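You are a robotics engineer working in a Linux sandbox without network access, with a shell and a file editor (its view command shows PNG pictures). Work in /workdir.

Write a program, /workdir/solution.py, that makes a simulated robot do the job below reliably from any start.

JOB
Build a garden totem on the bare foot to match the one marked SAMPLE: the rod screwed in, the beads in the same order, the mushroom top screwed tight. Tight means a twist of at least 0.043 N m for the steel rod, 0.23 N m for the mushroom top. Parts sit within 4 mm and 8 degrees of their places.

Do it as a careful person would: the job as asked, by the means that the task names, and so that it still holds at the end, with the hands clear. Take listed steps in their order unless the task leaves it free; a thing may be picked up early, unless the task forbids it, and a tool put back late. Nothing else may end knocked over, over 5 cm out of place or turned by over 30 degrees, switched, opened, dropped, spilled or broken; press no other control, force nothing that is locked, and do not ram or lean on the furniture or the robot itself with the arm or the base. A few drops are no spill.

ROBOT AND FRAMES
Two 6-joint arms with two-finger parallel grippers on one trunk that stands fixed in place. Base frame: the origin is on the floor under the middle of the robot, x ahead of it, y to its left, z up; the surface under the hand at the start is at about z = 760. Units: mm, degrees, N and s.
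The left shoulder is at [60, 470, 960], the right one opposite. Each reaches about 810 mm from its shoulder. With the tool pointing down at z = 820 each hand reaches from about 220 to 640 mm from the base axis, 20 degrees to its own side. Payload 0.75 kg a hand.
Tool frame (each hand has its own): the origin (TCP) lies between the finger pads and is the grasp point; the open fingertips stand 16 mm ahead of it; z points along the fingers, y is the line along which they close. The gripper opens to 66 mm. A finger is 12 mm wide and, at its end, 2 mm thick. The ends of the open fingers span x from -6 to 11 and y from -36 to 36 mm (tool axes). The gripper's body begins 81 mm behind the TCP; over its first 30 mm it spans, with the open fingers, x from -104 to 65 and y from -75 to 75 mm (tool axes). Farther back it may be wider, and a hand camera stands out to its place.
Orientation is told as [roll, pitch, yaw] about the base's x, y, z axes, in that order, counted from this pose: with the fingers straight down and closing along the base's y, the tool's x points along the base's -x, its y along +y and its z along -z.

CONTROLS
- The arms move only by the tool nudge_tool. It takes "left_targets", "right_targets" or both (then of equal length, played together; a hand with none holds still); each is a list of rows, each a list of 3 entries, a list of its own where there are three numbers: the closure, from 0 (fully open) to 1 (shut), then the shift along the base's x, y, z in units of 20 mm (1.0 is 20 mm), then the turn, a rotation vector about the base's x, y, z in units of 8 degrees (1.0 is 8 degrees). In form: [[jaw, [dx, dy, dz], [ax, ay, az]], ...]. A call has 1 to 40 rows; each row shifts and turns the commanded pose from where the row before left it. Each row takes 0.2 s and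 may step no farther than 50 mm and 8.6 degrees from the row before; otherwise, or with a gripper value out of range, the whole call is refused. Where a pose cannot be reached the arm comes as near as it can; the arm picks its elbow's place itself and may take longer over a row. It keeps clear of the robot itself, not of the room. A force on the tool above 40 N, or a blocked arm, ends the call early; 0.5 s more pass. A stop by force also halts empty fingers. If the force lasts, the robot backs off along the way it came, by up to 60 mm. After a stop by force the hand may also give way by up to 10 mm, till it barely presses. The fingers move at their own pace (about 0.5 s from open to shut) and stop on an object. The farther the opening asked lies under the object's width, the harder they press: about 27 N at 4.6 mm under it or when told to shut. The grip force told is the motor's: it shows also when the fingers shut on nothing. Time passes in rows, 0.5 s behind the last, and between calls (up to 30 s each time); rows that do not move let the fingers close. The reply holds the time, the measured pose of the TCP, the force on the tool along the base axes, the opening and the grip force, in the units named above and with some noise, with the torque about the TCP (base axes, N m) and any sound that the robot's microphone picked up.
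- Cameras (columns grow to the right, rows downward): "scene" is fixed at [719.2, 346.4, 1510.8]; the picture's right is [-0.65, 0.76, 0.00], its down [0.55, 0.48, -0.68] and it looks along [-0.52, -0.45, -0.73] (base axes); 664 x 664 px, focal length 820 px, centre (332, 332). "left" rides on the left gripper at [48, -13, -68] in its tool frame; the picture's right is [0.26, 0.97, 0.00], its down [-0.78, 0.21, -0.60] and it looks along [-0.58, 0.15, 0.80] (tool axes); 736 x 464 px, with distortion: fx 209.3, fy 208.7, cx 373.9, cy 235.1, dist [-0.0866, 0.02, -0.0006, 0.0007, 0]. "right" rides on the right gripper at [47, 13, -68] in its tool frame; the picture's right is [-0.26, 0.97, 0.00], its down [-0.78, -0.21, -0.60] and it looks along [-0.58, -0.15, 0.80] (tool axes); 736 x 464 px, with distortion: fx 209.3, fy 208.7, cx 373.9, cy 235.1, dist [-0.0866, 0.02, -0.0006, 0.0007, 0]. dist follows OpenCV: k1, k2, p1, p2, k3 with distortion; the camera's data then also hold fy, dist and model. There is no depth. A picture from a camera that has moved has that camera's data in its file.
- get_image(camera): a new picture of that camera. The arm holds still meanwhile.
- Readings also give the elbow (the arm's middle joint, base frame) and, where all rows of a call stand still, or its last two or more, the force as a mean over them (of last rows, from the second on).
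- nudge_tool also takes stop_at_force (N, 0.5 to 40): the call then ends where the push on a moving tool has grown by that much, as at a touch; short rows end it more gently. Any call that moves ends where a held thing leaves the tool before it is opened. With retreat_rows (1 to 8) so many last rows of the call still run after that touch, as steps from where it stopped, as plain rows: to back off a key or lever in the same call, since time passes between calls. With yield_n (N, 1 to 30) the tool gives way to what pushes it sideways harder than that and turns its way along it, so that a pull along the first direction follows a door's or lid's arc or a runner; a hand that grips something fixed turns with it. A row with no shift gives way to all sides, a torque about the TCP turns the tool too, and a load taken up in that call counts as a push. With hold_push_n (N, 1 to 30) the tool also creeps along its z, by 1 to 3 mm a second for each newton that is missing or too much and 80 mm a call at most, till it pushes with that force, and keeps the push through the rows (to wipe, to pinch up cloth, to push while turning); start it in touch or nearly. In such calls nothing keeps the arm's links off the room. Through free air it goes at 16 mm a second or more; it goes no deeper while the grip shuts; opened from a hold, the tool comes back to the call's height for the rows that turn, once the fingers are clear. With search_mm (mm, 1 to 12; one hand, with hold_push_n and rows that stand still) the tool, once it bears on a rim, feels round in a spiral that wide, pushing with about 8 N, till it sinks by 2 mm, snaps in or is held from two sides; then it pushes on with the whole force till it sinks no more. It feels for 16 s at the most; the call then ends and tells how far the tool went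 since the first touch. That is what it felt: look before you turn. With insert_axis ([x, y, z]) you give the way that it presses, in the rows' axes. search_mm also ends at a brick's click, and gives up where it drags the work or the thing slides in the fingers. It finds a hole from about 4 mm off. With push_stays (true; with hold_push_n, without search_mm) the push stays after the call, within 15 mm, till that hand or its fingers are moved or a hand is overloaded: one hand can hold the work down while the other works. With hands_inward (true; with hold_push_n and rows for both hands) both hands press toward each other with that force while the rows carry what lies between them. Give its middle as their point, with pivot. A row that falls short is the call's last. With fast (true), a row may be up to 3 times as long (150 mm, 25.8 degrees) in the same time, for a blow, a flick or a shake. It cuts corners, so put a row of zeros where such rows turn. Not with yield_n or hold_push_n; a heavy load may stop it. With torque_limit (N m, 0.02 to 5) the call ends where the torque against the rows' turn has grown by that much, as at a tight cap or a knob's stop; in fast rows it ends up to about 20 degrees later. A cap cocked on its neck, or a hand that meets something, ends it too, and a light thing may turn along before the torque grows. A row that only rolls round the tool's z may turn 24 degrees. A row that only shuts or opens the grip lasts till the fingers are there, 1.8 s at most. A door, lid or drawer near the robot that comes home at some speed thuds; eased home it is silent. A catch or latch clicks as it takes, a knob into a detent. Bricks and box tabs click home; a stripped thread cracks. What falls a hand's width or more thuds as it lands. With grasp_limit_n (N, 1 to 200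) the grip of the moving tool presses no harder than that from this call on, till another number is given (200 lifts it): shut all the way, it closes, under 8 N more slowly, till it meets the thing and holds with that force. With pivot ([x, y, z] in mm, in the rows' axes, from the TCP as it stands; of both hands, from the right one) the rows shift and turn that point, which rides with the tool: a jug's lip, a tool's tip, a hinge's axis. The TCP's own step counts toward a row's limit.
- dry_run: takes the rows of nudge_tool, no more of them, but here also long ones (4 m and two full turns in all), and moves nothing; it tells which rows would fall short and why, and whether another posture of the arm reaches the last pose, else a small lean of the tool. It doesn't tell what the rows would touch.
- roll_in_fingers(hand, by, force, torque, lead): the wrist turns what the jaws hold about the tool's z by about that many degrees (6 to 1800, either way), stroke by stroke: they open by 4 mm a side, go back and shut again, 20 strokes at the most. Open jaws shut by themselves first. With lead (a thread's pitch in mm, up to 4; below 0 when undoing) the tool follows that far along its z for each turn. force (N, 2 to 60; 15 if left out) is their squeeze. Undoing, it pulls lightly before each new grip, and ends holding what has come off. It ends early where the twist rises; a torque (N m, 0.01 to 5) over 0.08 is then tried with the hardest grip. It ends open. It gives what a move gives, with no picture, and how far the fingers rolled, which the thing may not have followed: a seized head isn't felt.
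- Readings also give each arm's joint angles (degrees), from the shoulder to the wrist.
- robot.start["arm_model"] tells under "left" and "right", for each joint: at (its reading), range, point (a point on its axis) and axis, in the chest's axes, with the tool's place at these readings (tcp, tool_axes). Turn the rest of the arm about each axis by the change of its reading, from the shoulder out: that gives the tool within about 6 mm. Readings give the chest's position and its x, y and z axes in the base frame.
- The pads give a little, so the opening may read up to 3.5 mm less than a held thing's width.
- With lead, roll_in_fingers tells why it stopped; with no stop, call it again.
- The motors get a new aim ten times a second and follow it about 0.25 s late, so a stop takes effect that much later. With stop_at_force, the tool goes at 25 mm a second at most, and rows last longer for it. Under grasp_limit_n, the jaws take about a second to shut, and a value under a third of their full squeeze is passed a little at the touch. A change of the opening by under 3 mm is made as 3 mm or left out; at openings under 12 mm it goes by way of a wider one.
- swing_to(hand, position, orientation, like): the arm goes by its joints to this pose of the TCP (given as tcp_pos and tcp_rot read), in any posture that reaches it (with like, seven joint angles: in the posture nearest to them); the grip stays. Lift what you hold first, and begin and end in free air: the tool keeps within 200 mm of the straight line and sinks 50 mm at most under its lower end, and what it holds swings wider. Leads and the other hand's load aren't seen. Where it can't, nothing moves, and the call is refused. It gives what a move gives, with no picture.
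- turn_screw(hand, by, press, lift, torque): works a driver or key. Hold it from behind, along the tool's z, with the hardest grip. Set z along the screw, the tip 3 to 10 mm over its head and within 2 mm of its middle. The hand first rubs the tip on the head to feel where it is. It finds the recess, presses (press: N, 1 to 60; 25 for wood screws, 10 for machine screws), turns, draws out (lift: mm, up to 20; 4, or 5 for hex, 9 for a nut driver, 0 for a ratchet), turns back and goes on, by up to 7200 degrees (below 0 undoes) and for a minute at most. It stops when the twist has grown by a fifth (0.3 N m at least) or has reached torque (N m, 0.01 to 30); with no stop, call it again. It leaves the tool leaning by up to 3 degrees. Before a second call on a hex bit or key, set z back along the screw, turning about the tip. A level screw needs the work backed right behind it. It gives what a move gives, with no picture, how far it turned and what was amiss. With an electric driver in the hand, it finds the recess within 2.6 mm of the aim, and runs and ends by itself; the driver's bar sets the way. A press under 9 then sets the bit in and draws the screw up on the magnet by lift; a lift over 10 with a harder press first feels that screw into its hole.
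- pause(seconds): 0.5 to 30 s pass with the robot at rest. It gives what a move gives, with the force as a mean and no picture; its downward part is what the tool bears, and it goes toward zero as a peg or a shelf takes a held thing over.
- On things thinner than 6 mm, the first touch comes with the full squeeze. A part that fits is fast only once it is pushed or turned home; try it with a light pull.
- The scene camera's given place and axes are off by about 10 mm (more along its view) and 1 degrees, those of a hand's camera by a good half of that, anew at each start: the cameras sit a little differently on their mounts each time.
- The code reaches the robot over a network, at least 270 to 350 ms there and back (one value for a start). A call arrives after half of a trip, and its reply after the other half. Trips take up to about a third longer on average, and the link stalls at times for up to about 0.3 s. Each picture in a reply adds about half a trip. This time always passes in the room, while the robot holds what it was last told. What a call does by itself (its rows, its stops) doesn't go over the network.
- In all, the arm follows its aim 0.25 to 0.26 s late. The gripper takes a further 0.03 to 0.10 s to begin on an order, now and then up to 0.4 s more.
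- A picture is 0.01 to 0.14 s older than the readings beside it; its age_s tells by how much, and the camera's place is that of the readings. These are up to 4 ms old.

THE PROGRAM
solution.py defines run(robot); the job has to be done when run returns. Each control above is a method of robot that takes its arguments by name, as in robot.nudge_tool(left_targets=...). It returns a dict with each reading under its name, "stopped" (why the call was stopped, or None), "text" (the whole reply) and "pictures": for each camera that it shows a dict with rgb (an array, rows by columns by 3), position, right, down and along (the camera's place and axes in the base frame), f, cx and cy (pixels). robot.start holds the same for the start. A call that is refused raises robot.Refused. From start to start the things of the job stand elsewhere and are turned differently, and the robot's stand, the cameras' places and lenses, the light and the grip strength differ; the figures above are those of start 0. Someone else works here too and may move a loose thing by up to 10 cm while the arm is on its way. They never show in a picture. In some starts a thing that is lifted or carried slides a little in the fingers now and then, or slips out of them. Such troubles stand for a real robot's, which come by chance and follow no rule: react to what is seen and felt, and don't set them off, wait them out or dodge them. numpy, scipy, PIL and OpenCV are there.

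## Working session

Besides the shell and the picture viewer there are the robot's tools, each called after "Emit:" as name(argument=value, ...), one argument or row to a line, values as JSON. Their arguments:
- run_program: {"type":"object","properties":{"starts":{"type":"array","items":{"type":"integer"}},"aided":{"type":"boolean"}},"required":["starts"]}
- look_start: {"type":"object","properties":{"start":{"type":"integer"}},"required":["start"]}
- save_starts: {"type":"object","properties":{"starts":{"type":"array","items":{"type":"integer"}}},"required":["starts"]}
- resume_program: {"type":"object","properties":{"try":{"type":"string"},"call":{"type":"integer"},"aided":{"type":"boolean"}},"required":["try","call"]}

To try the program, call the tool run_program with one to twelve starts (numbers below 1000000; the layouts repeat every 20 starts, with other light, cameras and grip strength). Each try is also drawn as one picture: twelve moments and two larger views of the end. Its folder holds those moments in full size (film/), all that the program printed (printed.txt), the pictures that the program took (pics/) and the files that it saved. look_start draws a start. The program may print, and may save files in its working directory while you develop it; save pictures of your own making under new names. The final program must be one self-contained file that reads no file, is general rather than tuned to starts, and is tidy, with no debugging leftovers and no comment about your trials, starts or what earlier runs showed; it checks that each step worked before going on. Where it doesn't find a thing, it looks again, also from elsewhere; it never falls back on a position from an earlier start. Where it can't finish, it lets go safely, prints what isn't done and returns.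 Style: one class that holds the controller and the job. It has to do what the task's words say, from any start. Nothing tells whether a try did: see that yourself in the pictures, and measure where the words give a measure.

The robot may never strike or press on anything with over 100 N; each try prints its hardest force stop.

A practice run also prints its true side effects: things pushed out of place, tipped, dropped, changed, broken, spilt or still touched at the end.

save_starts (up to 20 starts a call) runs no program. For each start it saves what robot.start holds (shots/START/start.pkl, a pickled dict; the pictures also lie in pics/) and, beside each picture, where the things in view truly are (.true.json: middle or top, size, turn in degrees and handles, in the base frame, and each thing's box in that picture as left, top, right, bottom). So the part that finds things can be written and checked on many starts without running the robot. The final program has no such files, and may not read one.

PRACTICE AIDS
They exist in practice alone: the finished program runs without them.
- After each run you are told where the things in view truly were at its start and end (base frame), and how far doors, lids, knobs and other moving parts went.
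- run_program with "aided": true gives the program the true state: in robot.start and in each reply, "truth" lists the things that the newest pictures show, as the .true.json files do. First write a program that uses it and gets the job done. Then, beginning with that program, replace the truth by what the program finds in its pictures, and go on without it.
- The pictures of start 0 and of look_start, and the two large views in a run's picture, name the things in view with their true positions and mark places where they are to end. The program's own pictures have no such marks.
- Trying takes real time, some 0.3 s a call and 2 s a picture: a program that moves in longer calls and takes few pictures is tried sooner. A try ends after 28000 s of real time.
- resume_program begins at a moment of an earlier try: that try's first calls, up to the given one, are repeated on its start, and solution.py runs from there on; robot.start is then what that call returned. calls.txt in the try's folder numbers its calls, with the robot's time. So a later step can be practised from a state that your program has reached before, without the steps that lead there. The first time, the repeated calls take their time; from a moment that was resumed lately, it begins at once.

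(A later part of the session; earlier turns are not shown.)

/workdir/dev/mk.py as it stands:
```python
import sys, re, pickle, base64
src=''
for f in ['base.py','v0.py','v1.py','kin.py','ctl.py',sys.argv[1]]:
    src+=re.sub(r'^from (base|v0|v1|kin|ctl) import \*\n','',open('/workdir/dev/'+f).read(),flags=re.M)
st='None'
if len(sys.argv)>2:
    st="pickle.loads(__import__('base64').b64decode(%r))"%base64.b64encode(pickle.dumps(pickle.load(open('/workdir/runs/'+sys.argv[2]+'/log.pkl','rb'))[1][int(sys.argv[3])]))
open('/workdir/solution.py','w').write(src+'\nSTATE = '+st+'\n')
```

```bash
cd /workdir; ls; ls src dev; cat src/mk.py; cat src/a_head.py
```

```text
dev
pics
runs
shots
solution.py
src
start0
dev:
base.py
ctl.py
ex1.py
kin.py
mk.py
p1.py
p10.py
p11.py
p2.py
p3.py
p4.py
p5.py
p6.py
p7.py
p8.py
p9.py
probe_lib.py
scene0.pkl
t1.py
t2.py
t3.py
t4.py
t5.py
t6.py
t7.py
t8.py
t9.py
v0.py
v1.py
views0.pkl
views1.pkl

src:
a_head.py
b_cam.py
c_parts.py
d_room.py
e_job.py
mk.py
o1.txt
o2.txt
sol.py
sviews.pkl
t0.py
t1.py
t2.py
t3.py
t4.py
t5.py
t6.py
t7.py
t8.py
t9.py
u.py
views.pkl
import sys, glob
src=''.join(open(f).read() for f in sorted(glob.glob('/workdir/src/[a-z]_*.py')))
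open('/workdir/src/sol.py','w').write(src)
if len(sys.argv)>1:
    extra=''.join(open('/workdir/src/'+f).read() for f in sys.argv[1:] if f!='final')
    open('/workdir/solution.py','w').write(src+extra)
"""Builds the garden totem: the rod screwed in, the beads as on the sample, the top screwed tight.

Lengths are in mm and angles in radians. Things are placed in the board's frame: its origin lies on
the board under the middle of the foot's cleats, z points up and the sample stands toward -y.
"""
import itertools
from types import SimpleNamespace as Record

import cv2
import numpy as np
from scipy.spatial import ConvexHull
from scipy.spatial.transform import Rotation

DEG = np.pi / 180
X, Y, Z = np.eye(3)
FLAT = X + Y

# The arms: two links and a wrist whose three axes meet.
SHOULDER = {"left": np.array([60.0, 470, 960]), "right": np.array([60.0, -470, 960])}
UPPER_ARM, ELBOW_BEND, FOREARM, HAND, LONGEST_SPAN = 305.9, 11.25 * DEG, 300.0, 200.0, 595.0
JOINT_MIN = np.array([-110, -60, 31, -160, 14, -168]) * DEG
JOINT_MAX = np.array([110, 66, 150, 160, 120, 168]) * DEG
JOINT_JERK = np.array([0.08, 0.1, 0.15, 0.18, 0.18, 0.2]) * DEG  # scatter of a stop, by friction
DOWN = np.diag([-1.0, 1.0, -1.0])
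FULL_OPENING, FULL_GRIP = 66.0, 200.0
GRIP_POINT = np.array([3.0, 0, 7])  # where the pads hold best, in the tool's frame

# The board and what is fixed on it.
BOARD_LEVEL, BOARD_THICKNESS = 770.0, 10.0
BOARD_MIN, BOARD_MAX = np.array([-140.0, -235]), np.array([80.0, 235])
HOLDER, SAMPLE = np.array([-10.0, -85, 0]), np.array([32.0, -185, 0])
FOOT_HEIGHT, SAMPLE_HEIGHT = 30.0, 192.0
ROD_LENGTH, ROD_LEAD_IN, ROD_THREAD = 144.0, 3.0, 7.0
TOP_LEAD_IN, TOP_THREAD = 7.0, 5.0
ROD_TIP = FOOT_HEIGHT + ROD_LENGTH - ROD_LEAD_IN - ROD_THREAD
PITCH = 1.25
ROD_TWIST, TOP_TWIST = 0.043, 0.23

# Colours of upward faces against the grey of the foot, and the shade on upright faces.
PAINT = {"paper": (1.13, 0.99, 0.79), "wood": (1.13, 0.91, 0.65), "label": (1.3, 1.32, 1.35),
         "stone": (1, 1, 1), "brown": (0.85, 0.66, 0.54), "hole": (0.35, 0.35, 0.35), None: (1, 1, 1)}
SHADE = np.array([0.58, 0.54, 0.46])
TONE_SPREAD = np.array([0.35, 0.2, 0.08])


# Geometry

def unit(v):
    return v / np.maximum(np.linalg.norm(v, axis=-1, keepdims=True), 1e-9)


def turn(vector):
    return Rotation.from_rotvec(vector).as_matrix()


def turn_vector(matrix):
    return Rotation.from_matrix(matrix).as_rotvec()


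def about_y(angle):
    c, s = np.cos(angle), np.sin(angle)
    return np.array([[c, 0, s], [0, 1, 0], [-s, 0, c]])


def about_z(angle):
    c, s = np.cos(angle), np.sin(angle)
    return np.array([[c, -s, 0], [s, c, 0], [0, 0, 1]])


def heading(v):
    return np.arctan2(v[..., 1], v[..., 0])


def wrap(angle):
    return (angle + np.pi) % (2 * np.pi) - np.pi


def tilt_to(axis):
    """The shortest turn that takes z onto the axis."""
    way = heading(axis)
    return about_z(way) @ about_y(np.arccos(np.clip(axis[2], -1, 1))) @ about_z(-way)


def leaning(azimuth, lean):
    """Tool axes with the fingers down, leaning toward the azimuth, the camera's side underneath."""
    return about_z(azimuth) @ about_y(-lean) @ DOWN


def circle(count):
    angle = np.arange(count) * 2 * np.pi / count
    return np.stack([np.cos(angle), np.sin(angle), 0 * angle], 1)


def box(xs, ys, zs):
    return np.array(list(itertools.product(xs, ys, zs)), float)


def lathe(profile, count=36):
    """Corners of a turned shape whose profile is given as (radius, height) pairs."""
    widen = 2 / (1 + np.cos(np.pi / count))
    return np.concatenate([circle(count) * radius * widen + Z * z for radius, z in profile])


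def posed(points, pose):
    return pose.place + points @ pose.axes.T


def upright_at(place):
    return Record(place=place, axes=np.eye(3))


def tilt_between(a, b):
    return np.arccos(np.clip(a @ b, -1, 1))


def over_board(points, margin=0.0):
    return ((points[..., :2] > BOARD_MIN - margin) & (points[..., :2] < BOARD_MAX + margin)).all(-1)


# Kinematics

def forward(hand, q):
    """Tool position, tool axes and Jacobian in the base frame."""
    waist = about_z(q[0])
    forearm = waist @ about_y(q[1] + q[2])
    rolled = forearm @ about_z(q[3])
    axes = rolled @ about_y(q[4]) @ about_z(q[5])
    elbow = SHOULDER[hand] + UPPER_ARM * (waist @ about_y(q[1] + ELBOW_BEND))[:, 2]
    wrist = elbow + FOREARM * forearm[:, 2]
    tcp = wrist + HAND * axes[:, 2]
    hinges = np.array([Z, waist[:, 1], waist[:, 1], forearm[:, 2], rolled[:, 1], axes[:, 2]])
    levers = tcp - np.array([SHOULDER[hand], SHOULDER[hand], elbow, wrist, wrist, wrist])
    return tcp, axes, np.c_[np.cross(hinges, levers), hinges].T


def inverse(hand, tcp, axes):
    """Joint angles with the elbow up; out of reach, the arm is stretched toward the pose."""
    wrist = tcp - HAND * axes[:, 2] - SHOULDER[hand]
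    out, span = np.hypot(*wrist[:2]), np.linalg.norm(wrist)
    cosine = (UPPER_ARM ** 2 + span ** 2 - FOREARM ** 2) / (2 * UPPER_ARM * span)
    upper = np.arctan2(out, wrist[2]) - np.arccos(np.clip(cosine, -1, 1))
    fore = np.arctan2(out - UPPER_ARM * np.sin(upper), wrist[2] - UPPER_ARM * np.cos(upper))
    rest = (about_z(heading(wrist)) @ about_y(fore)).T @ axes
    return np.array([heading(wrist), upper - ELBOW_BEND, fore - upper + ELBOW_BEND, heading(rest[:, 2]),
                     np.arccos(np.clip(rest[2, 2], -1, 1)), np.arctan2(rest[2, 1], -rest[2, 0])])


def true_pose(hand, model, q):
    """The tool's pose in the board's frame. The model holds six joint offsets and the board's place and turn."""
    tcp, axes, _ = forward(hand, q + model[:6])
    board = about_z(model[9])
    return Record(place=(tcp - model[6:9]) @ board, axes=board.T @ axes)


def joints_for(arm, place, axes):
    board = about_z(arm.model[9])
    return inverse(arm.hand, arm.model[6:9] + board @ place, board @ axes) - arm.model[:6]


def in_range(q, slack=0.0):
    return bool(((q > JOINT_MIN - slack) & (q < JOINT_MAX + slack)).all())


def shoulder_of(arm):
    return (SHOULDER[arm.hand] - arm.model[6:9]) @ about_z(arm.model[9])


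def within_reach(arm, place, axes):
    """The place, drawn level toward the shoulder as far as the arm's length asks."""
    wrist = place - HAND * axes[:, 2] - shoulder_of(arm)
    excess = np.hypot(*wrist[:2]) - np.sqrt(max(LONGEST_SPAN ** 2 - wrist[2] ** 2, 0))
    return place - unit(wrist * FLAT) * max(excess, 0)


def dead_band(q):
    """How far each joint's command lies from its angle at rest: the middle (sag) and half the width."""
    fore = FOREARM * np.sin(q[1] + q[2])
    out = UPPER_ARM * np.sin(q[1] + ELBOW_BEND) + fore
    return (np.array([0, -0.00256 * out, -0.0015 * fore, 0, -0.1, 0]) * DEG,
            np.array([0.14, 0.1 + 0.00157 * out, 0.45, 0.15, 0.2, 0.2]) * DEG)


def read_pose(reply, hand):
    axes = Rotation.from_euler("xyz", reply[hand + "_tcp_rot"], degrees=True).as_matrix() @ DOWN
    return np.array(reply[hand + "_tcp_pos"], float), axes


def read_joints(reply, hand):
    """The six joint angles, sharpened by the finer reading of the tool's pose."""
    side = -1 if hand == "left" else 1
    q = np.radians(reply[hand + "_joint angles"])[[0, 1, 3, 4, 5, 6]] * [side, 1, 1, side, 1, side]
    tcp, axes = read_pose(reply, hand)
    place, frame, jacobian = forward(hand, q)
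    weighted = jacobian.T * np.repeat([1 / 150 ** 2, 1], 3)
    miss = np.r_[tcp - place, turn_vector(axes @ frame.T)]
    return q + np.linalg.solve(weighted @ jacobian + np.eye(6), weighted @ miss)
```

```bash
cd /workdir; cat src/b_cam.py
```

```text
# Cameras and edges

def make_view(picture):
    left, _, right = np.linalg.svd(np.array([picture[k] for k in ("right", "down", "along")], float).T)
    return Record(eye=np.array(picture["position"], float), axes=left @ right,
                  focal=np.array([picture["f"], picture.get("fy", picture["f"])]),
                  middle=np.array([picture["cx"], picture["cy"]]) - 0.5,
                  dist=np.array(picture.get("dist", [0] * 5), float),
                  rgb=picture["rgb"].astype(np.float32))


def placed(view, eye, axes):
    return Record(**{**vars(view), "eye": eye, "axes": axes})


def shifted(view, step):
    return placed(view, view.eye + step[:3], turn(step[3:6]) @ view.axes)


def relative(view, origin, axes):
    """The same view, told in the frame that has this origin and these axes."""
    return placed(view, (view.eye - origin) @ axes, axes.T @ view.axes)


def lens(view, points):
    """Pixels of points given in the camera's own axes."""
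    depth = np.maximum(points[..., 2], 1e-3)
    x, y = points[..., 0] / depth, points[..., 1] / depth
    k1, k2, p1, p2, k3 = view.dist
    r = np.minimum(x * x + y * y, 25.0)
    gain = 1 + r * (k1 + r * (k2 + r * k3))
    bent = [x * gain + 2 * p1 * x * y + p2 * (r + 2 * x * x), y * gain + p1 * (r + 2 * y * y) + 2 * p2 * x * y]
    return np.stack(bent, -1) * view.focal + view.middle


def project(view, points):
    return lens(view, (points - view.eye) @ view.axes)


def rays(view, pixels):
    way = np.c_[(pixels - view.middle) / view.focal, np.ones(len(pixels))]
    for _ in range(8):
        r = (way[:, :2] ** 2).sum(1, keepdims=True)
        way[:, :2] -= (lens(view, way) - pixels) / view.focal / (1 + r * (3 * view.dist[0] + 5 * view.dist[1] * r))
    return unit(way @ view.axes.T)


def in_picture(view, pixels, border=3):
    return ((pixels > border) & (pixels < np.array(view.rgb.shape[1::-1]) - 1 - border)).all(-1)


def pick_up_colours(image, pixels):
    flat = pixels.reshape(len(pixels), -1, 2).astype(np.float32)
    found = cv2.remap(image, flat, None, cv2.INTER_LINEAR, borderMode=cv2.BORDER_REPLICATE)
    return found.reshape(pixels.shape[:-1] + image.shape[2:])


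def tone(colour):
    """Brightness, redness against blue and greenness, all as logarithms."""
    red, green, blue = np.moveaxis(np.log(np.maximum(colour, 0) + 0.08), -1, 0)
    return np.stack([(red + green + blue) / 3, red - blue, green - (red + blue) / 2], -1)


def alike(tone_a, tone_b, sharpness=0.5):
    return np.exp(-sharpness * (((tone_a - tone_b) / TONE_SPREAD) ** 2).sum(-1))


def solid(corners, paint=None, sunk=0.0, edged=True):
    """A convex body. It shows through what lies less than `sunk` before it."""
    hull = ConvexHull(corners)
    face, k = np.nonzero(hull.neighbors > np.arange(len(hull.neighbors))[:, None])
    middle = corners.mean(0)
    return Record(ends=corners[np.stack([hull.simplices[face, (k + 1) % 3], hull.simplices[face, (k + 2) % 3]])],
                  sides=hull.equations[np.stack([face, hull.neighbors[face, k]])],
                  walls=np.unique(hull.equations.round(5), axis=0), paint=paint, sunk=sunk, edged=edged,
                  corners=corners, middle=middle, radius=np.linalg.norm(corners - middle, axis=1).max())


def cast(solids, eye, ways):
    """For each ray, the index of the first solid it meets (or -1) and how much that face looks up."""
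    nearest, which, upward = np.full(len(ways), np.inf), np.full(len(ways), -1), np.ones(len(ways))
    for index, body in enumerate(solids):
        toward = body.middle - eye
        near = np.nonzero(toward @ toward - np.maximum(ways @ toward, 0) ** 2 < body.radius ** 2)[0]
        if not len(near):
            continue
        rate = ways[near] @ body.walls[:, :3].T
        depth = -(body.walls @ np.r_[eye, 1]) / np.where(np.abs(rate) < 1e-9, 1e-9, rate)
        entering = np.where(rate < 0, depth, -np.inf)
        enter, leave = entering.max(1), np.where(rate >= 0, depth, np.inf).min(1)
        hit = (enter < leave) & (enter > 0) & (enter - body.sunk < nearest[near])
        nearest[near[hit]], which[near[hit]] = enter[hit] - body.sunk, index
        upward[near[hit]] = body.walls[entering.argmax(1)[hit], 2]
    return which, upward


def edges_at(view, points, outward, **more):
    """Those outline points that lie in the picture, with their pixels and outward normals there."""
    pixels = project(view, points)
    along = unit(project(view, points + 0.05 * np.cross(unit(points - view.eye), outward)) - pixels)
    normals = along[:, ::-1] * [1, -1]
    normals *= np.sign(((project(view, points + 0.05 * outward) - pixels) * normals).sum(1))[:, None]
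    seen = in_picture(view, pixels) & ((points - view.eye) @ view.axes[:, 2] > 10)
    return subset(Record(points=points, pixels=pixels, normals=normals, **more), seen)


def subset(edges, keep):
    return Record(**{name: value[keep] for name, value in vars(edges).items()})


def outline(solids, view, gap=3.0):
    """Points, `gap` pixels apart, on the visible outlines, with the colours expected on both sides."""
    points, outward, owner = [], [], []
    for index, body in enumerate(solids):
        facing = body.sides @ np.r_[view.eye, 1] > 0
        start, end = body.ends[:, (facing[0] != facing[1]) & body.edged]
        toward = (start + end) / 2 - view.eye
        across = np.cross(end - start, toward)
        size = np.linalg.norm(across, axis=1) / np.maximum((toward ** 2).sum(1), 900) * view.focal[0] / gap
        passed = np.r_[0, np.cumsum(size)]
        marks = np.arange(0.5, passed[-1])
        k = np.searchsorted(passed, marks) - 1
        points.append(start[k] + ((marks - passed[k]) / size[k])[:, None] * (end - start)[k])
        outward.append(unit(across[k]) * np.sign(((points[-1] - body.middle) * across[k]).sum(1))[:, None])
        owner += [index] * len(k)
    edges = edges_at(view, np.concatenate(points), np.concatenate(outward), owner=np.array(owner, int))
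    (inner, inner_up), (outer, outer_up), (beyond, _) = (
        cast(solids, view.eye, rays(view, edges.pixels + step * edges.normals)) for step in (-0.8, 0.8, 2.5))
    paints = np.array([PAINT[body.paint] for body in solids] + [PAINT[None]], float)
    edges.inside, edges.outside = (paints[which] * (SHADE + (1 - SHADE) * np.clip(up, 0, 1)[:, None])
                                   for which, up in ((inner, inner_up), (outer, outer_up)))
    edges.behind = outer
    return subset(edges, (inner == edges.owner) & (outer != inner) & (outer == beyond))


def cross_sections(image, edges, reach):
    """The picture across each edge point, in half pixels from `reach` + 2 inside to as far outside."""
    line = edges.pixels[:, None] + np.arange(-reach - 2, reach + 2.1, 0.5)[:, None] * edges.normals[:, None]
    along = edges.normals[:, None, ::-1] * [1, -1]
    return sum(pick_up_colours(image, line + k * along) for k in (-1, 0, 1)) / 3


def slopes(sections):
    return (sections[:, 4:] + 2 * sections[:, 3:-1] - 2 * sections[:, 1:-3] - sections[:, :-4]) / 4


def best_steps(slope, full, trust):
    """Offsets and weights of the four likeliest steps in each cross section."""
    before, here, after = slope[:, 1:-3], slope[:, 2:-2], slope[:, 3:-1]
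    offsets = (np.arange(here.shape[1]) - (here.shape[1] - 1) / 2) / 2
    offsets = offsets + np.clip((before - after) / np.minimum(before + after - 2 * here, -1e-9), -1, 1) / 4
    weights = np.where((here >= before) & (here > after), np.clip(here / full, 0, 1) * trust, 0)
    order = np.argsort(-weights, 1)[:, :4]
    return np.take_along_axis(offsets, order, 1), np.take_along_axis(weights, order, 1)


def fit_edges(edges, steps, pixels_for, state, prior, blurs):
    """Moves the state so that the edge points meet their steps; returns it, its covariance, the weights."""
    offsets, strengths = steps
    rows, probe = np.arange(len(offsets)), 1e-3 * np.sqrt(np.diag(prior))
    firmness = np.linalg.inv(prior)

    def offset_for(x):
        return ((pixels_for(x) - edges.pixels) * edges.normals).sum(1)

    def match(now, blur):
        misses = offsets - now[:, None]
        weights = strengths / (1 + (misses / blur) ** 2) ** 2
        best = weights.argmax(1)
        return misses[rows, best], weights[rows, best]

    for blur in blurs:
        now = offset_for(state)
        jacobian = np.stack([offset_for(state + step) - now for step in np.diag(probe)], 1) / probe
        miss, weight = match(now, blur)
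        weighted = jacobian.T * weight / max(blur, 1.0) ** 2
        covariance = np.linalg.inv(weighted @ jacobian + firmness)
        state = state + covariance @ (weighted @ miss - firmness @ state)
    return state, covariance, match(offset_for(state), 1.0)[1]


FIT_STAGES = ((8, (4, 3, 2, 1.5)), (3, (1.2, 0.8, 0.6, 0.6)))  # reach and blurs, in pixels


# The fingers

def finger_corners(opening, back=-22.0):
    """Both fingers in the tool's frame, from their tips to z = back."""
    share = (16 - back) / 38
    tip = box((-1.0, 8.8), (0.05, 1.95), (16,))
    root = tip + share * (box((-14.4, 16.6), (3.7, 18.4), (-22,)) - tip)
    finger = np.r_[tip, root] + Y * opening / 2
    return finger, finger * [1, -1, 1]


def find_mount(view, opening):
    """Corrects a view, told in the tool's frame, by where the dark fingers show in it."""
    fingers = [solid(corners) for corners in finger_corners(opening)]
    light = view.rgb.max(-1)

    def finger_edges(step):
        found = outline(fingers, shifted(view, step))
        return subset(found, (found.points[:, 2] > -20) & (found.behind < 0))

    some = subset(finger_edges(np.zeros(6)), slice(None, None, 4))
    shifts = box(*[np.arange(-15, 15.1, 1.5)] * 3)
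    soft = np.clip(cv2.GaussianBlur(light, (0, 0), 1.5), 50, 110)
    pixels = project(view, some.points - shifts[:, None])
    contrast = pick_up_colours(soft, pixels + 3 * some.normals) - pick_up_colours(soft, pixels - 3 * some.normals)
    state = np.r_[shifts[contrast.mean(1).argmax()], 0, 0, 0]
    for reach, blurs in FIT_STAGES:
        edges = finger_edges(state)
        sections = cross_sections(light, edges, reach)
        steps = best_steps(slopes(sections), 20, np.clip((100 - sections[:, :-8]) / 40, 0, 1))
        state = fit_edges(edges, steps, lambda x: project(shifted(view, x), edges.points), state,
                          np.diag(np.repeat([6, 0.006], 3) ** 2), blurs)[0]
    return shifted(view, state)


# The board

def board_solids():
    """The foot's four solids first, then the board's wood, then the rest."""
    rounded = np.concatenate([corner + lathe([(2.4, 0), (2.4, 15.6), (1.7, 17.3), (0.6, 18)], 8)
                              for corner in box((-37.5, 37.5), (-37.5, 37.5), (0,))])
    disc = lathe([(32, 18), (32, FOOT_HEIGHT - 0.2)])
    stack = lathe([(25, FOOT_HEIGHT), (26, 65), (25, 180), (12, SAMPLE_HEIGHT)], 16)
    solids = [solid(rounded, "stone"), solid(disc, "stone"),
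              solid(lathe([(32, FOOT_HEIGHT - 0.2), (32, FOOT_HEIGHT)]), "stone", 0.5),
              solid(lathe([(4.35, 28.2), (4.35, 28.3)], 20), "hole", 5),
              solid(box(*zip(BOARD_MIN, BOARD_MAX), (-BOARD_THICKNESS, 0)), "wood"),
              solid(box((-400, 500), (-500, 500), (-20, -BOARD_THICKNESS)), "paper", edged=False),
              solid(box((-40.2, -15.9), (-228, -142.2), (0, 0.3)), "label"),
              solid(rounded + SAMPLE, "stone"), solid(disc + SAMPLE, "stone"), solid(stack + SAMPLE, edged=False),
              solid(box((-12.6, 12.6), (-12.6, 12.6), (0, 30)) + HOLDER, "brown")]
    for corner in box((-1, 1), (-1, 1), (1,)):
        solids += [solid(box((13.1, 51), (41, 51), (0, 6.2)) * corner, "brown"),
                   solid(box((41, 51), (13.1, 41), (0, 6.2)) * corner, "brown")]
    return solids


BOARD, FOOT_SOLIDS, WOOD, SAMPLE_STACK = board_solids(), 4, 4, 9


def measure_white(view):
    """The colour of the foot's grey in this picture, judged by the board's wood; None if little shows."""
    pixels = box(range(4, view.rgb.shape[1], 8), range(4, view.rgb.shape[0], 8), (0,))[:, :2]
    colours = pick_up_colours(view.rgb, pixels)[cast(BOARD, view.eye, rays(view, pixels))[0] == WOOD]
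    red, green, blue = colours.T
    wood = colours[(red > 90) & (red > 1.2 * blue) & (red < 1.6 * green)]
    return np.median(wood, 0) / PAINT["wood"] if len(wood) > 40 else None


def board_edges(view, solids, gap=3.0, contrast=0.08):
    edges = outline(solids, view, gap)
    known = np.array([body.paint is not None for body in solids] + [False])[edges.behind]
    return subset(edges, known & (np.abs(edges.inside - edges.outside).max(1) > contrast))


def guess_board_poses(view, count=4):
    """Likely places and turns of the board, for a view told in the base frame."""
    cell, reach = 4.0, 32
    xs, ys = np.arange(60, 900, cell), np.arange(-600, 600, cell)
    ground = box(xs, ys, (BOARD_LEVEL + 10,)).reshape(len(xs), len(ys), 3)
    pixels = project(view, ground)
    colours = pick_up_colours(cv2.GaussianBlur(view.rgb, (0, 0), 0.8), pixels)
    seen = in_picture(view, pixels) & (colours.max(-1) > 60)
    redness = np.where(seen, tone(colours / 170)[..., 1], np.median(tone(colours[seen] / 170)[:, 1]))
    patch = box(*[np.arange(-reach, reach + 1) * cell] * 2, (0,))
    ring = (np.linalg.norm(patch, axis=1) < 75).reshape(2 * reach + 1, -1)
    scores = []
    for yaw in np.arange(0, 90, 7.5) * DEG:
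        paints = cast(BOARD[:WOOD + 1] + BOARD[-8:], 2000 * Z, unit(patch @ about_z(yaw) - 2000 * Z))[0]
        stone = (paints < FOOT_SOLIDS).reshape(ring.shape)
        pattern = (stone[ring].mean() - stone) * ring
        scores.append(cv2.filter2D(np.clip(redness, *np.percentile(redness[seen], [2, 80])), -1, pattern))
    best, yaws, guesses = np.max(scores, 0), np.argmax(scores, 0) * 7.5 * DEG, []
    for _ in range(count):
        spot = np.unravel_index(best.argmax(), best.shape)
        guesses += [np.r_[ground[spot][:2], BOARD_LEVEL, wrap(yaws[spot] + k * np.pi / 2)] for k in range(4)]
        best[np.linalg.norm(ground - ground[spot], axis=-1) < 60] = -np.inf
    return guesses


def search_board(view, rounds=6):
    """A rough correction of a view that may be some degrees off, by random trials, and its merit."""
    edges = board_edges(view, BOARD, 4, 0.2)
    if len(edges.points) < 30:
        return np.zeros(6), 0.0
    inside, outside = tone(edges.inside), tone(edges.outside)
    tones = tone(cv2.GaussianBlur(view.rgb, (0, 0), 1.5) / view.white).astype(np.float32)
    chance, spread = np.random.default_rng(0), np.repeat([8, 0.06], 3)
    trials = chance.normal(size=(200 * rounds, 6)) * spread
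    for _ in range(rounds):
        pixels = lens(view, (edges.points - view.eye - trials[:, None, :3]) @ (turn(trials[:, 3:]) @ view.axes))
        inner, outer = (pick_up_colours(tones, pixels + step * edges.normals) for step in (-3, 3))
        agreement = (alike(inner, inside, 0.25) * alike(outer, outside, 0.25)
                     - alike(inner, outside, 0.25) * alike(outer, inside, 0.25))
        merit = agreement.mean(1) - 0.002 * ((trials / spread) ** 2).sum(1)
        best = trials[np.argsort(-merit)[:25]]
        scatter = np.cov(best.T) * 0.4 + np.diag((spread * 0.05) ** 2)
        trials = np.r_[best, best[chance.integers(0, 12, 300)] + chance.multivariate_normal(np.zeros(6), scatter, 300)]
    return best[0], merit.max()


def fit_board(view, solids, step, prior):
    """Fits the view's correction (six numbers) and the loose foot's shift and turn in its cleats (three)."""
    state, covariance, weights = np.r_[step, 0, 0, 0], prior, np.zeros(0)

    def pixels_for(x):
        on_foot = (edges.owner < FOOT_SOLIDS)[:, None]
        return project(shifted(view, x), np.where(on_foot, edges.points @ about_z(-x[8]) + x[6:] * FLAT, edges.points))

    for reach, blurs in FIT_STAGES:
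        edges = board_edges(shifted(view, state), solids)
        if len(edges.points) < 10:
            break
        edges.pixels = pixels_for(state)
        sections = cross_sections(view.rgb, edges, reach) / view.white
        change = edges.outside - edges.inside
        change = unit(change - 0.7 * change.mean(1, keepdims=True))
        change -= 0.5 * change.mean(1, keepdims=True)
        tones = tone(sections)
        trust = (alike(tones[:, :-8], tone(edges.inside)[:, None], 0.25)
                 * alike(tones[:, 8:], tone(edges.outside)[:, None], 0.25))
        steps = best_steps(slopes((sections * change[:, None]).sum(-1)), 0.03, trust)
        state, covariance, weights = fit_edges(edges, steps, pixels_for, state, prior, blurs)
        weights = weights[np.median(sections.max(-1), 1) > 0.35]
    return state, covariance, weights.sum() / (len(weights) + 40)
```

```bash
cd /workdir; cat src/c_parts.py
```

```text
# The loose parts

def describe_part(name, colour, bodies, patches, petals=0):
    """A part about its middle, z along its hole. Patches are its holes or its stem's end, as (radius, z)."""
    corners = np.concatenate(bodies)
    corners = corners[ConvexHull(corners).vertices]
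    radius, _, half = corners.max(0)
    return Record(name=name, colour=colour, petals=petals, patches=patches, painted=corners, corners=corners,
                  radius=radius, height=2 * half, solids=[solid(body) for body in bodies],
                  bulk=lathe([(radius, -half), (radius, half)], 12), grip_level=0.0)


def describe_bead(colour, profile, petals=0, petal_offset=0.0):
    """`profile` gives the upper half of the turned shape, or of each petal."""
    half = profile[-1][1]
    profile = profile + [(r, -z) for r, z in profile]
    bodies = [lathe(profile)]
    if petals:
        bodies = [lathe(profile, 16) + spot * petal_offset for spot in circle(petals)]
        bodies.append(lathe([(petal_offset, -half), (petal_offset, half)], 16))
    holes = [(BORE, half - COUNTERSINK), (BORE, COUNTERSINK - half)]
    bead = describe_part(colour + " bead", colour, bodies, holes, petals)
    bead.solids += [solid(lathe([(r, z), (r, z * 1.001)], 24), "hole", 3 * COUNTERSINK) for r, z in holes]
    return bead


def describe_top(dome):
    top = describe_part("mushroom top", "red", [lathe(dome)], [(STEM, -dome[-1][1])])
    stem = lathe([top.patches[0], (STEM, dome[0][1])])
    top.corners = np.r_[top.corners, stem]
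    top.solids.append(solid(stem, "label"))
    top.grip_level = dome[1][1] - 1
    return top


def describe_rod():
    end = ROD_LENGTH / 2
    rod = describe_part("steel rod", None, [lathe([(3.3, -end), (4, 0.7 - end), (4, end - 0.7), (3.3, end)], 16)], [])
    rod.grip_level = end - 22
    return rod


def arc(width, height, level=0.0, steps=6):
    """A quarter of an ellipse, as a profile."""
    return [(width * np.cos(a), level + height * np.sin(a)) for a in np.linspace(0, np.pi / 2, steps + 1)]


BORE, COUNTERSINK, STEM = 4.65, 1.3, 12.0
BEADS = [describe_bead("blue", [(24.8, 11), (21, 15)]),
         describe_bead("yellow", [(8.1, 5), (6.5, 6.8), (2.6, 7.5)], 8, 19.3),
         describe_bead("green", [(r, min(z, 18)) for r, z in arc(20.6, 20.8, steps=10)[:9]]),
         describe_bead("pink", [(10.2, 5.6), (9, 7), (6, 7.5)], 6, 15.2),
         describe_bead("purple", [(17, 9), (12.6, 13)])]
TOP, ROD = describe_top([(24.9, -5.2)] + arc(24.9, 20.3, -0.8, 10)), describe_rod()

# For each colour: its range of hues, the least chroma and brightness, and a looser test that holds in shade too.
COLOURS = {"blue": ((160, 220), 0.15, -1.5, (-4.5, -10, 0)), "yellow": ((17, 42), 0.35, -1.5, (0, 0, 7)),
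           "green": ((55, 130), 0.2, -1.5, (0, 0, 8)), "pink": ((-82, -39), 0.12, -0.4, (0, 0, -12)),
           "purple": ((-138, -85), 0.17, -1.5, (0, 0, -13)), "red": ((-37, -17), 0.45, -1.5, (0, 0, -9))}


def sort_colours(view):
    """Adds to the view, for each colour, where it surely shows and where it may."""
    tones = tone(cv2.GaussianBlur(view.rgb, (0, 0), 0.8) / view.white)
    flat = tones[..., 1:] * [0.5 ** 0.5, (2 / 3) ** 0.5]
    hue, chroma = heading(flat) / DEG, np.linalg.norm(flat, axis=-1)
    view.light = np.exp(tones[..., 0]).astype(np.float32)
    view.surely = {name: ((hue - low) % 360 < high - low) & (chroma > least) & (tones[..., 0] > darkest)
                   for name, ((low, high), least, darkest, _) in COLOURS.items()}
    free = ~np.any(list(view.surely.values()), 0)
    view.maybe = {name: view.surely[name] | (free & (tones @ tests[3] > 1)) for name, tests in COLOURS.items()}


def grown(mask, pixels):
    return cv2.distanceTransform((~mask).astype(np.uint8), cv2.DIST_L2, 3) <= pixels


def blobs_of(view, colour, allowed, count=8):
    """For the largest patches of a colour, the rays round what surely and what maybe belongs to them."""
    def tidy(mask):
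        return cv2.morphologyEx((mask & allowed).astype(np.uint8), cv2.MORPH_OPEN, np.ones((3, 3))) > 0

    def rays_round(mask):
        return rays(view, cv2.convexHull(cv2.findNonZero(mask.astype(np.uint8)))[:, 0].astype(float))

    surely, maybe = tidy(view.surely[colour]), tidy(view.maybe[colour])
    labels = cv2.connectedComponents(grown(surely, 3).astype(np.uint8))[1] * surely
    areas = np.bincount(labels[surely], minlength=1)
    return [(rays_round(labels == k), rays_round(maybe & grown(labels == k, 0.6 * areas[k] ** 0.5)))
            for k in np.argsort(-areas)[:count] if areas[k] > 50]


def middle_ray(ways):
    frame = tilt_to(unit(ways.mean(0)))
    return unit(frame @ ((ways @ frame).min(0) + (ways @ frame).max(0)))


def spread_of_axes(part, tilts):
    """Axes for a part tilted by each of these angles every way, and turned two ways if it has petals."""
    spins = (0, np.pi / part.petals) if part.petals else (0,)
    return np.array([tilt_to(np.sin(tilt) * way + np.cos(tilt) * Z) @ about_z(spin) for tilt in tilts
                     for way in circle(1 + int(np.sin(tilt) * (11 if part.petals else 20))) for spin in spins])


def match_blob(view, part, blob, guesses):
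    """Moves each guessed pose till the part's outline spans the blob, sharpens the best few and picks one."""
    frame, sides = tilt_to(middle_ray(blob[0])), circle(24)
    extents = np.stack([(ways @ frame / (ways @ frame[:, 2:]) @ sides.T).max(0) for ways in blob])
    normals = (sides - extents[0][:, None] * Z) @ frame.T
    pixel = np.linalg.norm(guesses.place - view.eye, axis=1)[:, None, None] / view.focal[0]
    state, firmness = np.zeros_like(guesses.spread), guesses.spread ** -2
    for blur in (8, 4, 2, 1.5, 1, 1):
        places, axes = guesses.place + state[:, :3], turn(state[:, 3:]) @ guesses.axes
        levers = part.painted @ axes.transpose(0, 2, 1)
        points = (levers + places[:, None] - view.eye) @ frame
        spans = sides @ (points / points[..., 2:]).transpose(0, 2, 1)
        levers = np.take_along_axis(levers, spans.argmax(2)[..., None], 1)
        misses = (extents - spans.max(2)[:, None]) * view.focal[0]
        weights = 1 / (blur ** 2 + misses ** 2)
        jacobian = np.concatenate([np.broadcast_to(normals, levers.shape), np.cross(levers, normals)], -1) / pixel
        across = jacobian.transpose(0, 2, 1)
        pull = across @ (weights * misses).sum(1)[..., None] - (firmness * state)[..., None]
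        state += np.linalg.solve(across * weights.sum(1)[:, None] @ jacobian + firmness[:, None] * np.eye(6), pull)[..., 0]
    costs = (guesses.rarity + np.log1p(misses ** 2).sum((1, 2)) / 2 + 2 * np.log1p(firmness * state ** 2 / 2).sum(1)
             - 15 * patch_merit(view, part, places, axes))
    guesses.state, fits = state, []
    while len(fits) < 5 and costs.min() < np.inf:
        k = costs.argmin()
        fits.append((fit_part(view, part, subset(guesses, k)), costs[k]))
        costs[(axes[..., 2] @ axes[k, :, 2] > np.cos(15 * DEG)) & (np.linalg.norm(places - places[k], axis=1) < 5)
              & (guesses.rarity >= guesses.rarity[k])] = np.inf
    return max(fits, key=lambda fit: fit[0].quality - 0.006 * fit[1])[0]


def patch_merit(view, part, places, axes):
    """For each pose, how clearly a hole or the stem shows where it should."""
    light = view.light * view.maybe[part.colour] if part is TOP else view.light
    merit = np.zeros(len(places))
    for radius, z in part.patches:
        patch, ring = (pick_up_colours(light, project(view, places[:, None] + points @ axes.transpose(0, 2, 1)))
                       for points in (circle(8) * radius * 0.5 + Z * z, circle(12) * radius * 1.7 + Z * z))
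        facing = np.sign(z) * (unit(view.eye - places - axes[..., 2] * z) * axes[..., 2]).sum(1)
        clarity = 1 - (patch.mean(1) + 0.1) / (np.median(ring, 1) + 0.1)
        merit += np.clip(facing * 4 - 0.6, 0, 1) * (np.clip(clarity * 2.5, 0, 1) - 0.3)
    return merit


def fit_part(view, part, guess):
    """Sharpens a matched pose by the part's edges; its quality is the share of them that shows."""
    def pose_for(x):
        return guess.place + x[:3], turn(x[3:]) @ guess.axes

    def pixels_for(x):
        return project(relative(view, *pose_for(x)), edges.points)

    paint = cv2.GaussianBlur(view.maybe[part.colour].astype(np.float32), (0, 0), 1.0)
    kinds = np.array([body.paint or "" for body in part.solids])
    state, gap = guess.state, np.clip(250 / np.linalg.norm(guess.place - view.eye), 1.5, 3)
    for reach, blurs in ((5, (2.5, 1.5, 1)), (3, (1, 0.7, 0.7))):
        edges = outline(part.solids, relative(view, *pose_for(state)), gap)
        edges = subset(edges, (edges.behind < 0) | (kinds[edges.owner] != ""))
        if len(edges.points) < 10:
            return Record(place=guess.place, axes=guess.axes, quality=0.0)
        kind = kinds[edges.owner][:, None]
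        sections, painted = cross_sections(view.rgb, edges, reach) / view.white, cross_sections(paint, edges, reach)
        darker = np.clip(slopes(sections.max(-1)) * 20, 0, 1)[:, 2:-2]
        trust = np.select([kind == "", kind == "hole"], [painted[:, :-8] * (1 - painted[:, 8:]), darker],
                          1 - painted[:, :-8])
        steps = best_steps(np.linalg.norm(slopes(sections), axis=-1), 0.08, trust)
        state, _, weights = fit_edges(edges, steps, pixels_for, state, np.diag(guess.spread ** 2), blurs)
    place, axes = pose_for(state)
    return Record(place=place, axes=axes, quality=weights.mean())


def resting_guesses(view, part, way):
    """Ways in which the part may lie on the board or the table, with its middle on this ray."""
    axes = spread_of_axes(part, np.arange(0, 181 if part is TOP else 91, 18) * DEG)
    heights = -(part.corners @ axes[:, 2].T).min(0)
    axes, levels = np.r_[axes, axes], np.repeat([0, -BOARD_THICKNESS], len(axes))
    places = view.eye + way * ((levels + np.tile(heights, 2) - view.eye[2]) / way[2])[:, None]
    upright = axes[:, 2, 2] > 0.999
    spread = np.where(upright[:, None], [30, 30, 0.7, 0.01, 0.01, 0.5], [30, 30, 3, 0.15, 0.15, 0.5])
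    at_edge = over_board(places, part.radius) & ~over_board(places, -5)
    rarity = ~upright * np.where(at_edge, 5.0, 10.0) * (2 if part is TOP else 1)
    guesses = Record(place=places, axes=axes, spread=spread, rarity=rarity)
    return subset(guesses, np.where(levels == 0, over_board(places, 10), ~over_board(places, -10)))


def covered_by(view, corners):
    """The pixels that a convex body with these corners takes up."""
    mask = np.zeros(view.rgb.shape[:2], np.uint8)
    corners = corners[(corners - view.eye) @ view.axes[:, 2] > 10]
    if len(corners):
        cv2.fillConvexPoly(mask, cv2.convexHull(project(view, corners).clip(-2000, 2000).astype(np.int32)), 1)
    return mask > 0


def find_resting(view, part):
    """The best fitting pose of a part that lies loose in view, or None."""
    found = []
    for blob in blobs_of(view, part.colour, ~covered_by(view, BOARD[SAMPLE_STACK].corners)):
        way = middle_ray(blob[0])
        distance = (10 - view.eye[2]) / min(way[2], -0.05)
        size = np.linalg.norm(blob[0] - way, axis=1).max() * distance / part.radius
        if 0.6 < size < 1.7 and over_board(view.eye + way * distance, 220):
            found.append(match_blob(view, part, blob, resting_guesses(view, part, way)))
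    return max(found, key=lambda fit: fit.quality, default=None)


def find_held(view, part, expected):
    """The pose of a part between the fingers, for a view told in the tool's frame, or None."""
    blobs = blobs_of(view, part.colour, grown(covered_by(view, posed(part.bulk, expected)), 25), 1)
    if not blobs:
        return None
    axes = spread_of_axes(part, np.arange(0, 55, 18) * DEG)
    kept = axes[:, 2, 2] > 0.999
    guesses = Record(place=np.tile(expected.place, (len(axes), 1)), axes=expected.axes @ axes,
                     spread=np.where(kept[:, None], [2, 1, 2, 0.04, 0.04, 0.3], [5, 2, 5, 0.15, 0.15, 0.3]),
                     rarity=np.where(kept, 0.0, 15.0))
    return match_blob(view, part, blobs[0], guesses)


def colour_share(view, part, pose):
    """How much of a part's outline, were it in this pose, is filled with its colour."""
    inside = covered_by(view, posed(part.painted, pose))
    return (inside & view.maybe[part.colour]).sum() / max(inside.sum(), 200)


def read_order(view, foot):
    """The beads on the foot at this place, from the bottom up; None if the view doesn't show them all."""
    stack = covered_by(view, BOARD[SAMPLE_STACK].corners - SAMPLE + foot)
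    heights = []
    for bead in BEADS:
        pixels = np.argwhere(stack & view.surely[bead.colour])[:, ::-1]
        if len(pixels) < 40:
            return None
        ways = rays(view, pixels.astype(float))
        distance = np.linalg.norm((foot - view.eye)[:2]) - 0.7 * bead.radius
        heights.append(view.eye[2] + distance * np.median(ways[:, 2] / np.linalg.norm(ways[:, :2], axis=1)))
    order = [BEADS[k] for k in np.argsort(heights)]
    sizes = np.array([bead.height for bead in order])
    return order if np.abs(np.sort(heights) - FOOT_HEIGHT - np.cumsum(sizes) + sizes / 2).max() < 10 else None


def fit_rod(view, expected, pivot, spread, hiding=()):
    """Fits the shiny rod by its edges; it may have shifted, and turned about the pivot, by about `spread`."""
    def pose_for(x):
        turned = turn(x[..., 3:])
        return pivot + x[..., :3] + turned @ (expected.place - pivot), turned @ expected.axes

    def edges_for(x):
        place, axes = pose_for(x)
        solids = ROD.solids + [solid((corners - place) @ axes, edged=False) for corners in hiding]
        return outline(solids, relative(view, place, axes), 2.0)

    edges, chance = edges_for(np.zeros(6)), np.random.default_rng(0)
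    if len(edges.points) < 20:
        return Record(place=expected.place, axes=expected.axes, quality=0.0)
    soft = cv2.GaussianBlur(view.rgb, (0, 0), 1.0) / view.white.astype(np.float32)
    weights = np.where(np.abs(edges.points[:, 2]) > ROD_LENGTH / 2 - 1, 2.0, 1.0)
    trials = chance.normal(size=(600, 6)) * spread
    for _ in range(5):
        places, axes = pose_for(trials)
        pixels = project(view, places[:, None] + edges.points @ axes.transpose(0, 2, 1))
        inner, outer = (pick_up_colours(soft, pixels + step * edges.normals) for step in (-1.5, 1.5))
        merit = (np.clip(np.linalg.norm(outer - inner, axis=-1) / 0.2, 0, 1) @ weights / weights.sum()
                 - 0.005 * ((trials / spread) ** 2).sum(1))
        best = trials[np.argsort(-merit)[:20]]
        trials = np.r_[best, best[chance.integers(0, 10, 300)] + chance.normal(size=(300, 6)) * best.std(0) / 2]
    state, edges = best[0], edges_for(best[0])
    steps = best_steps(np.linalg.norm(slopes(cross_sections(view.rgb, edges, 3) / view.white), axis=-1), 0.12, 1)
    state, _, weights = fit_edges(edges, steps, lambda x: project(relative(view, *pose_for(x)), edges.points),
                                  state, np.diag(spread ** 2), (1, 0.7, 0.7))
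    place, axes = pose_for(state)
    return Record(place=place, axes=axes, quality=weights.sum() / (len(weights) + 10))
```

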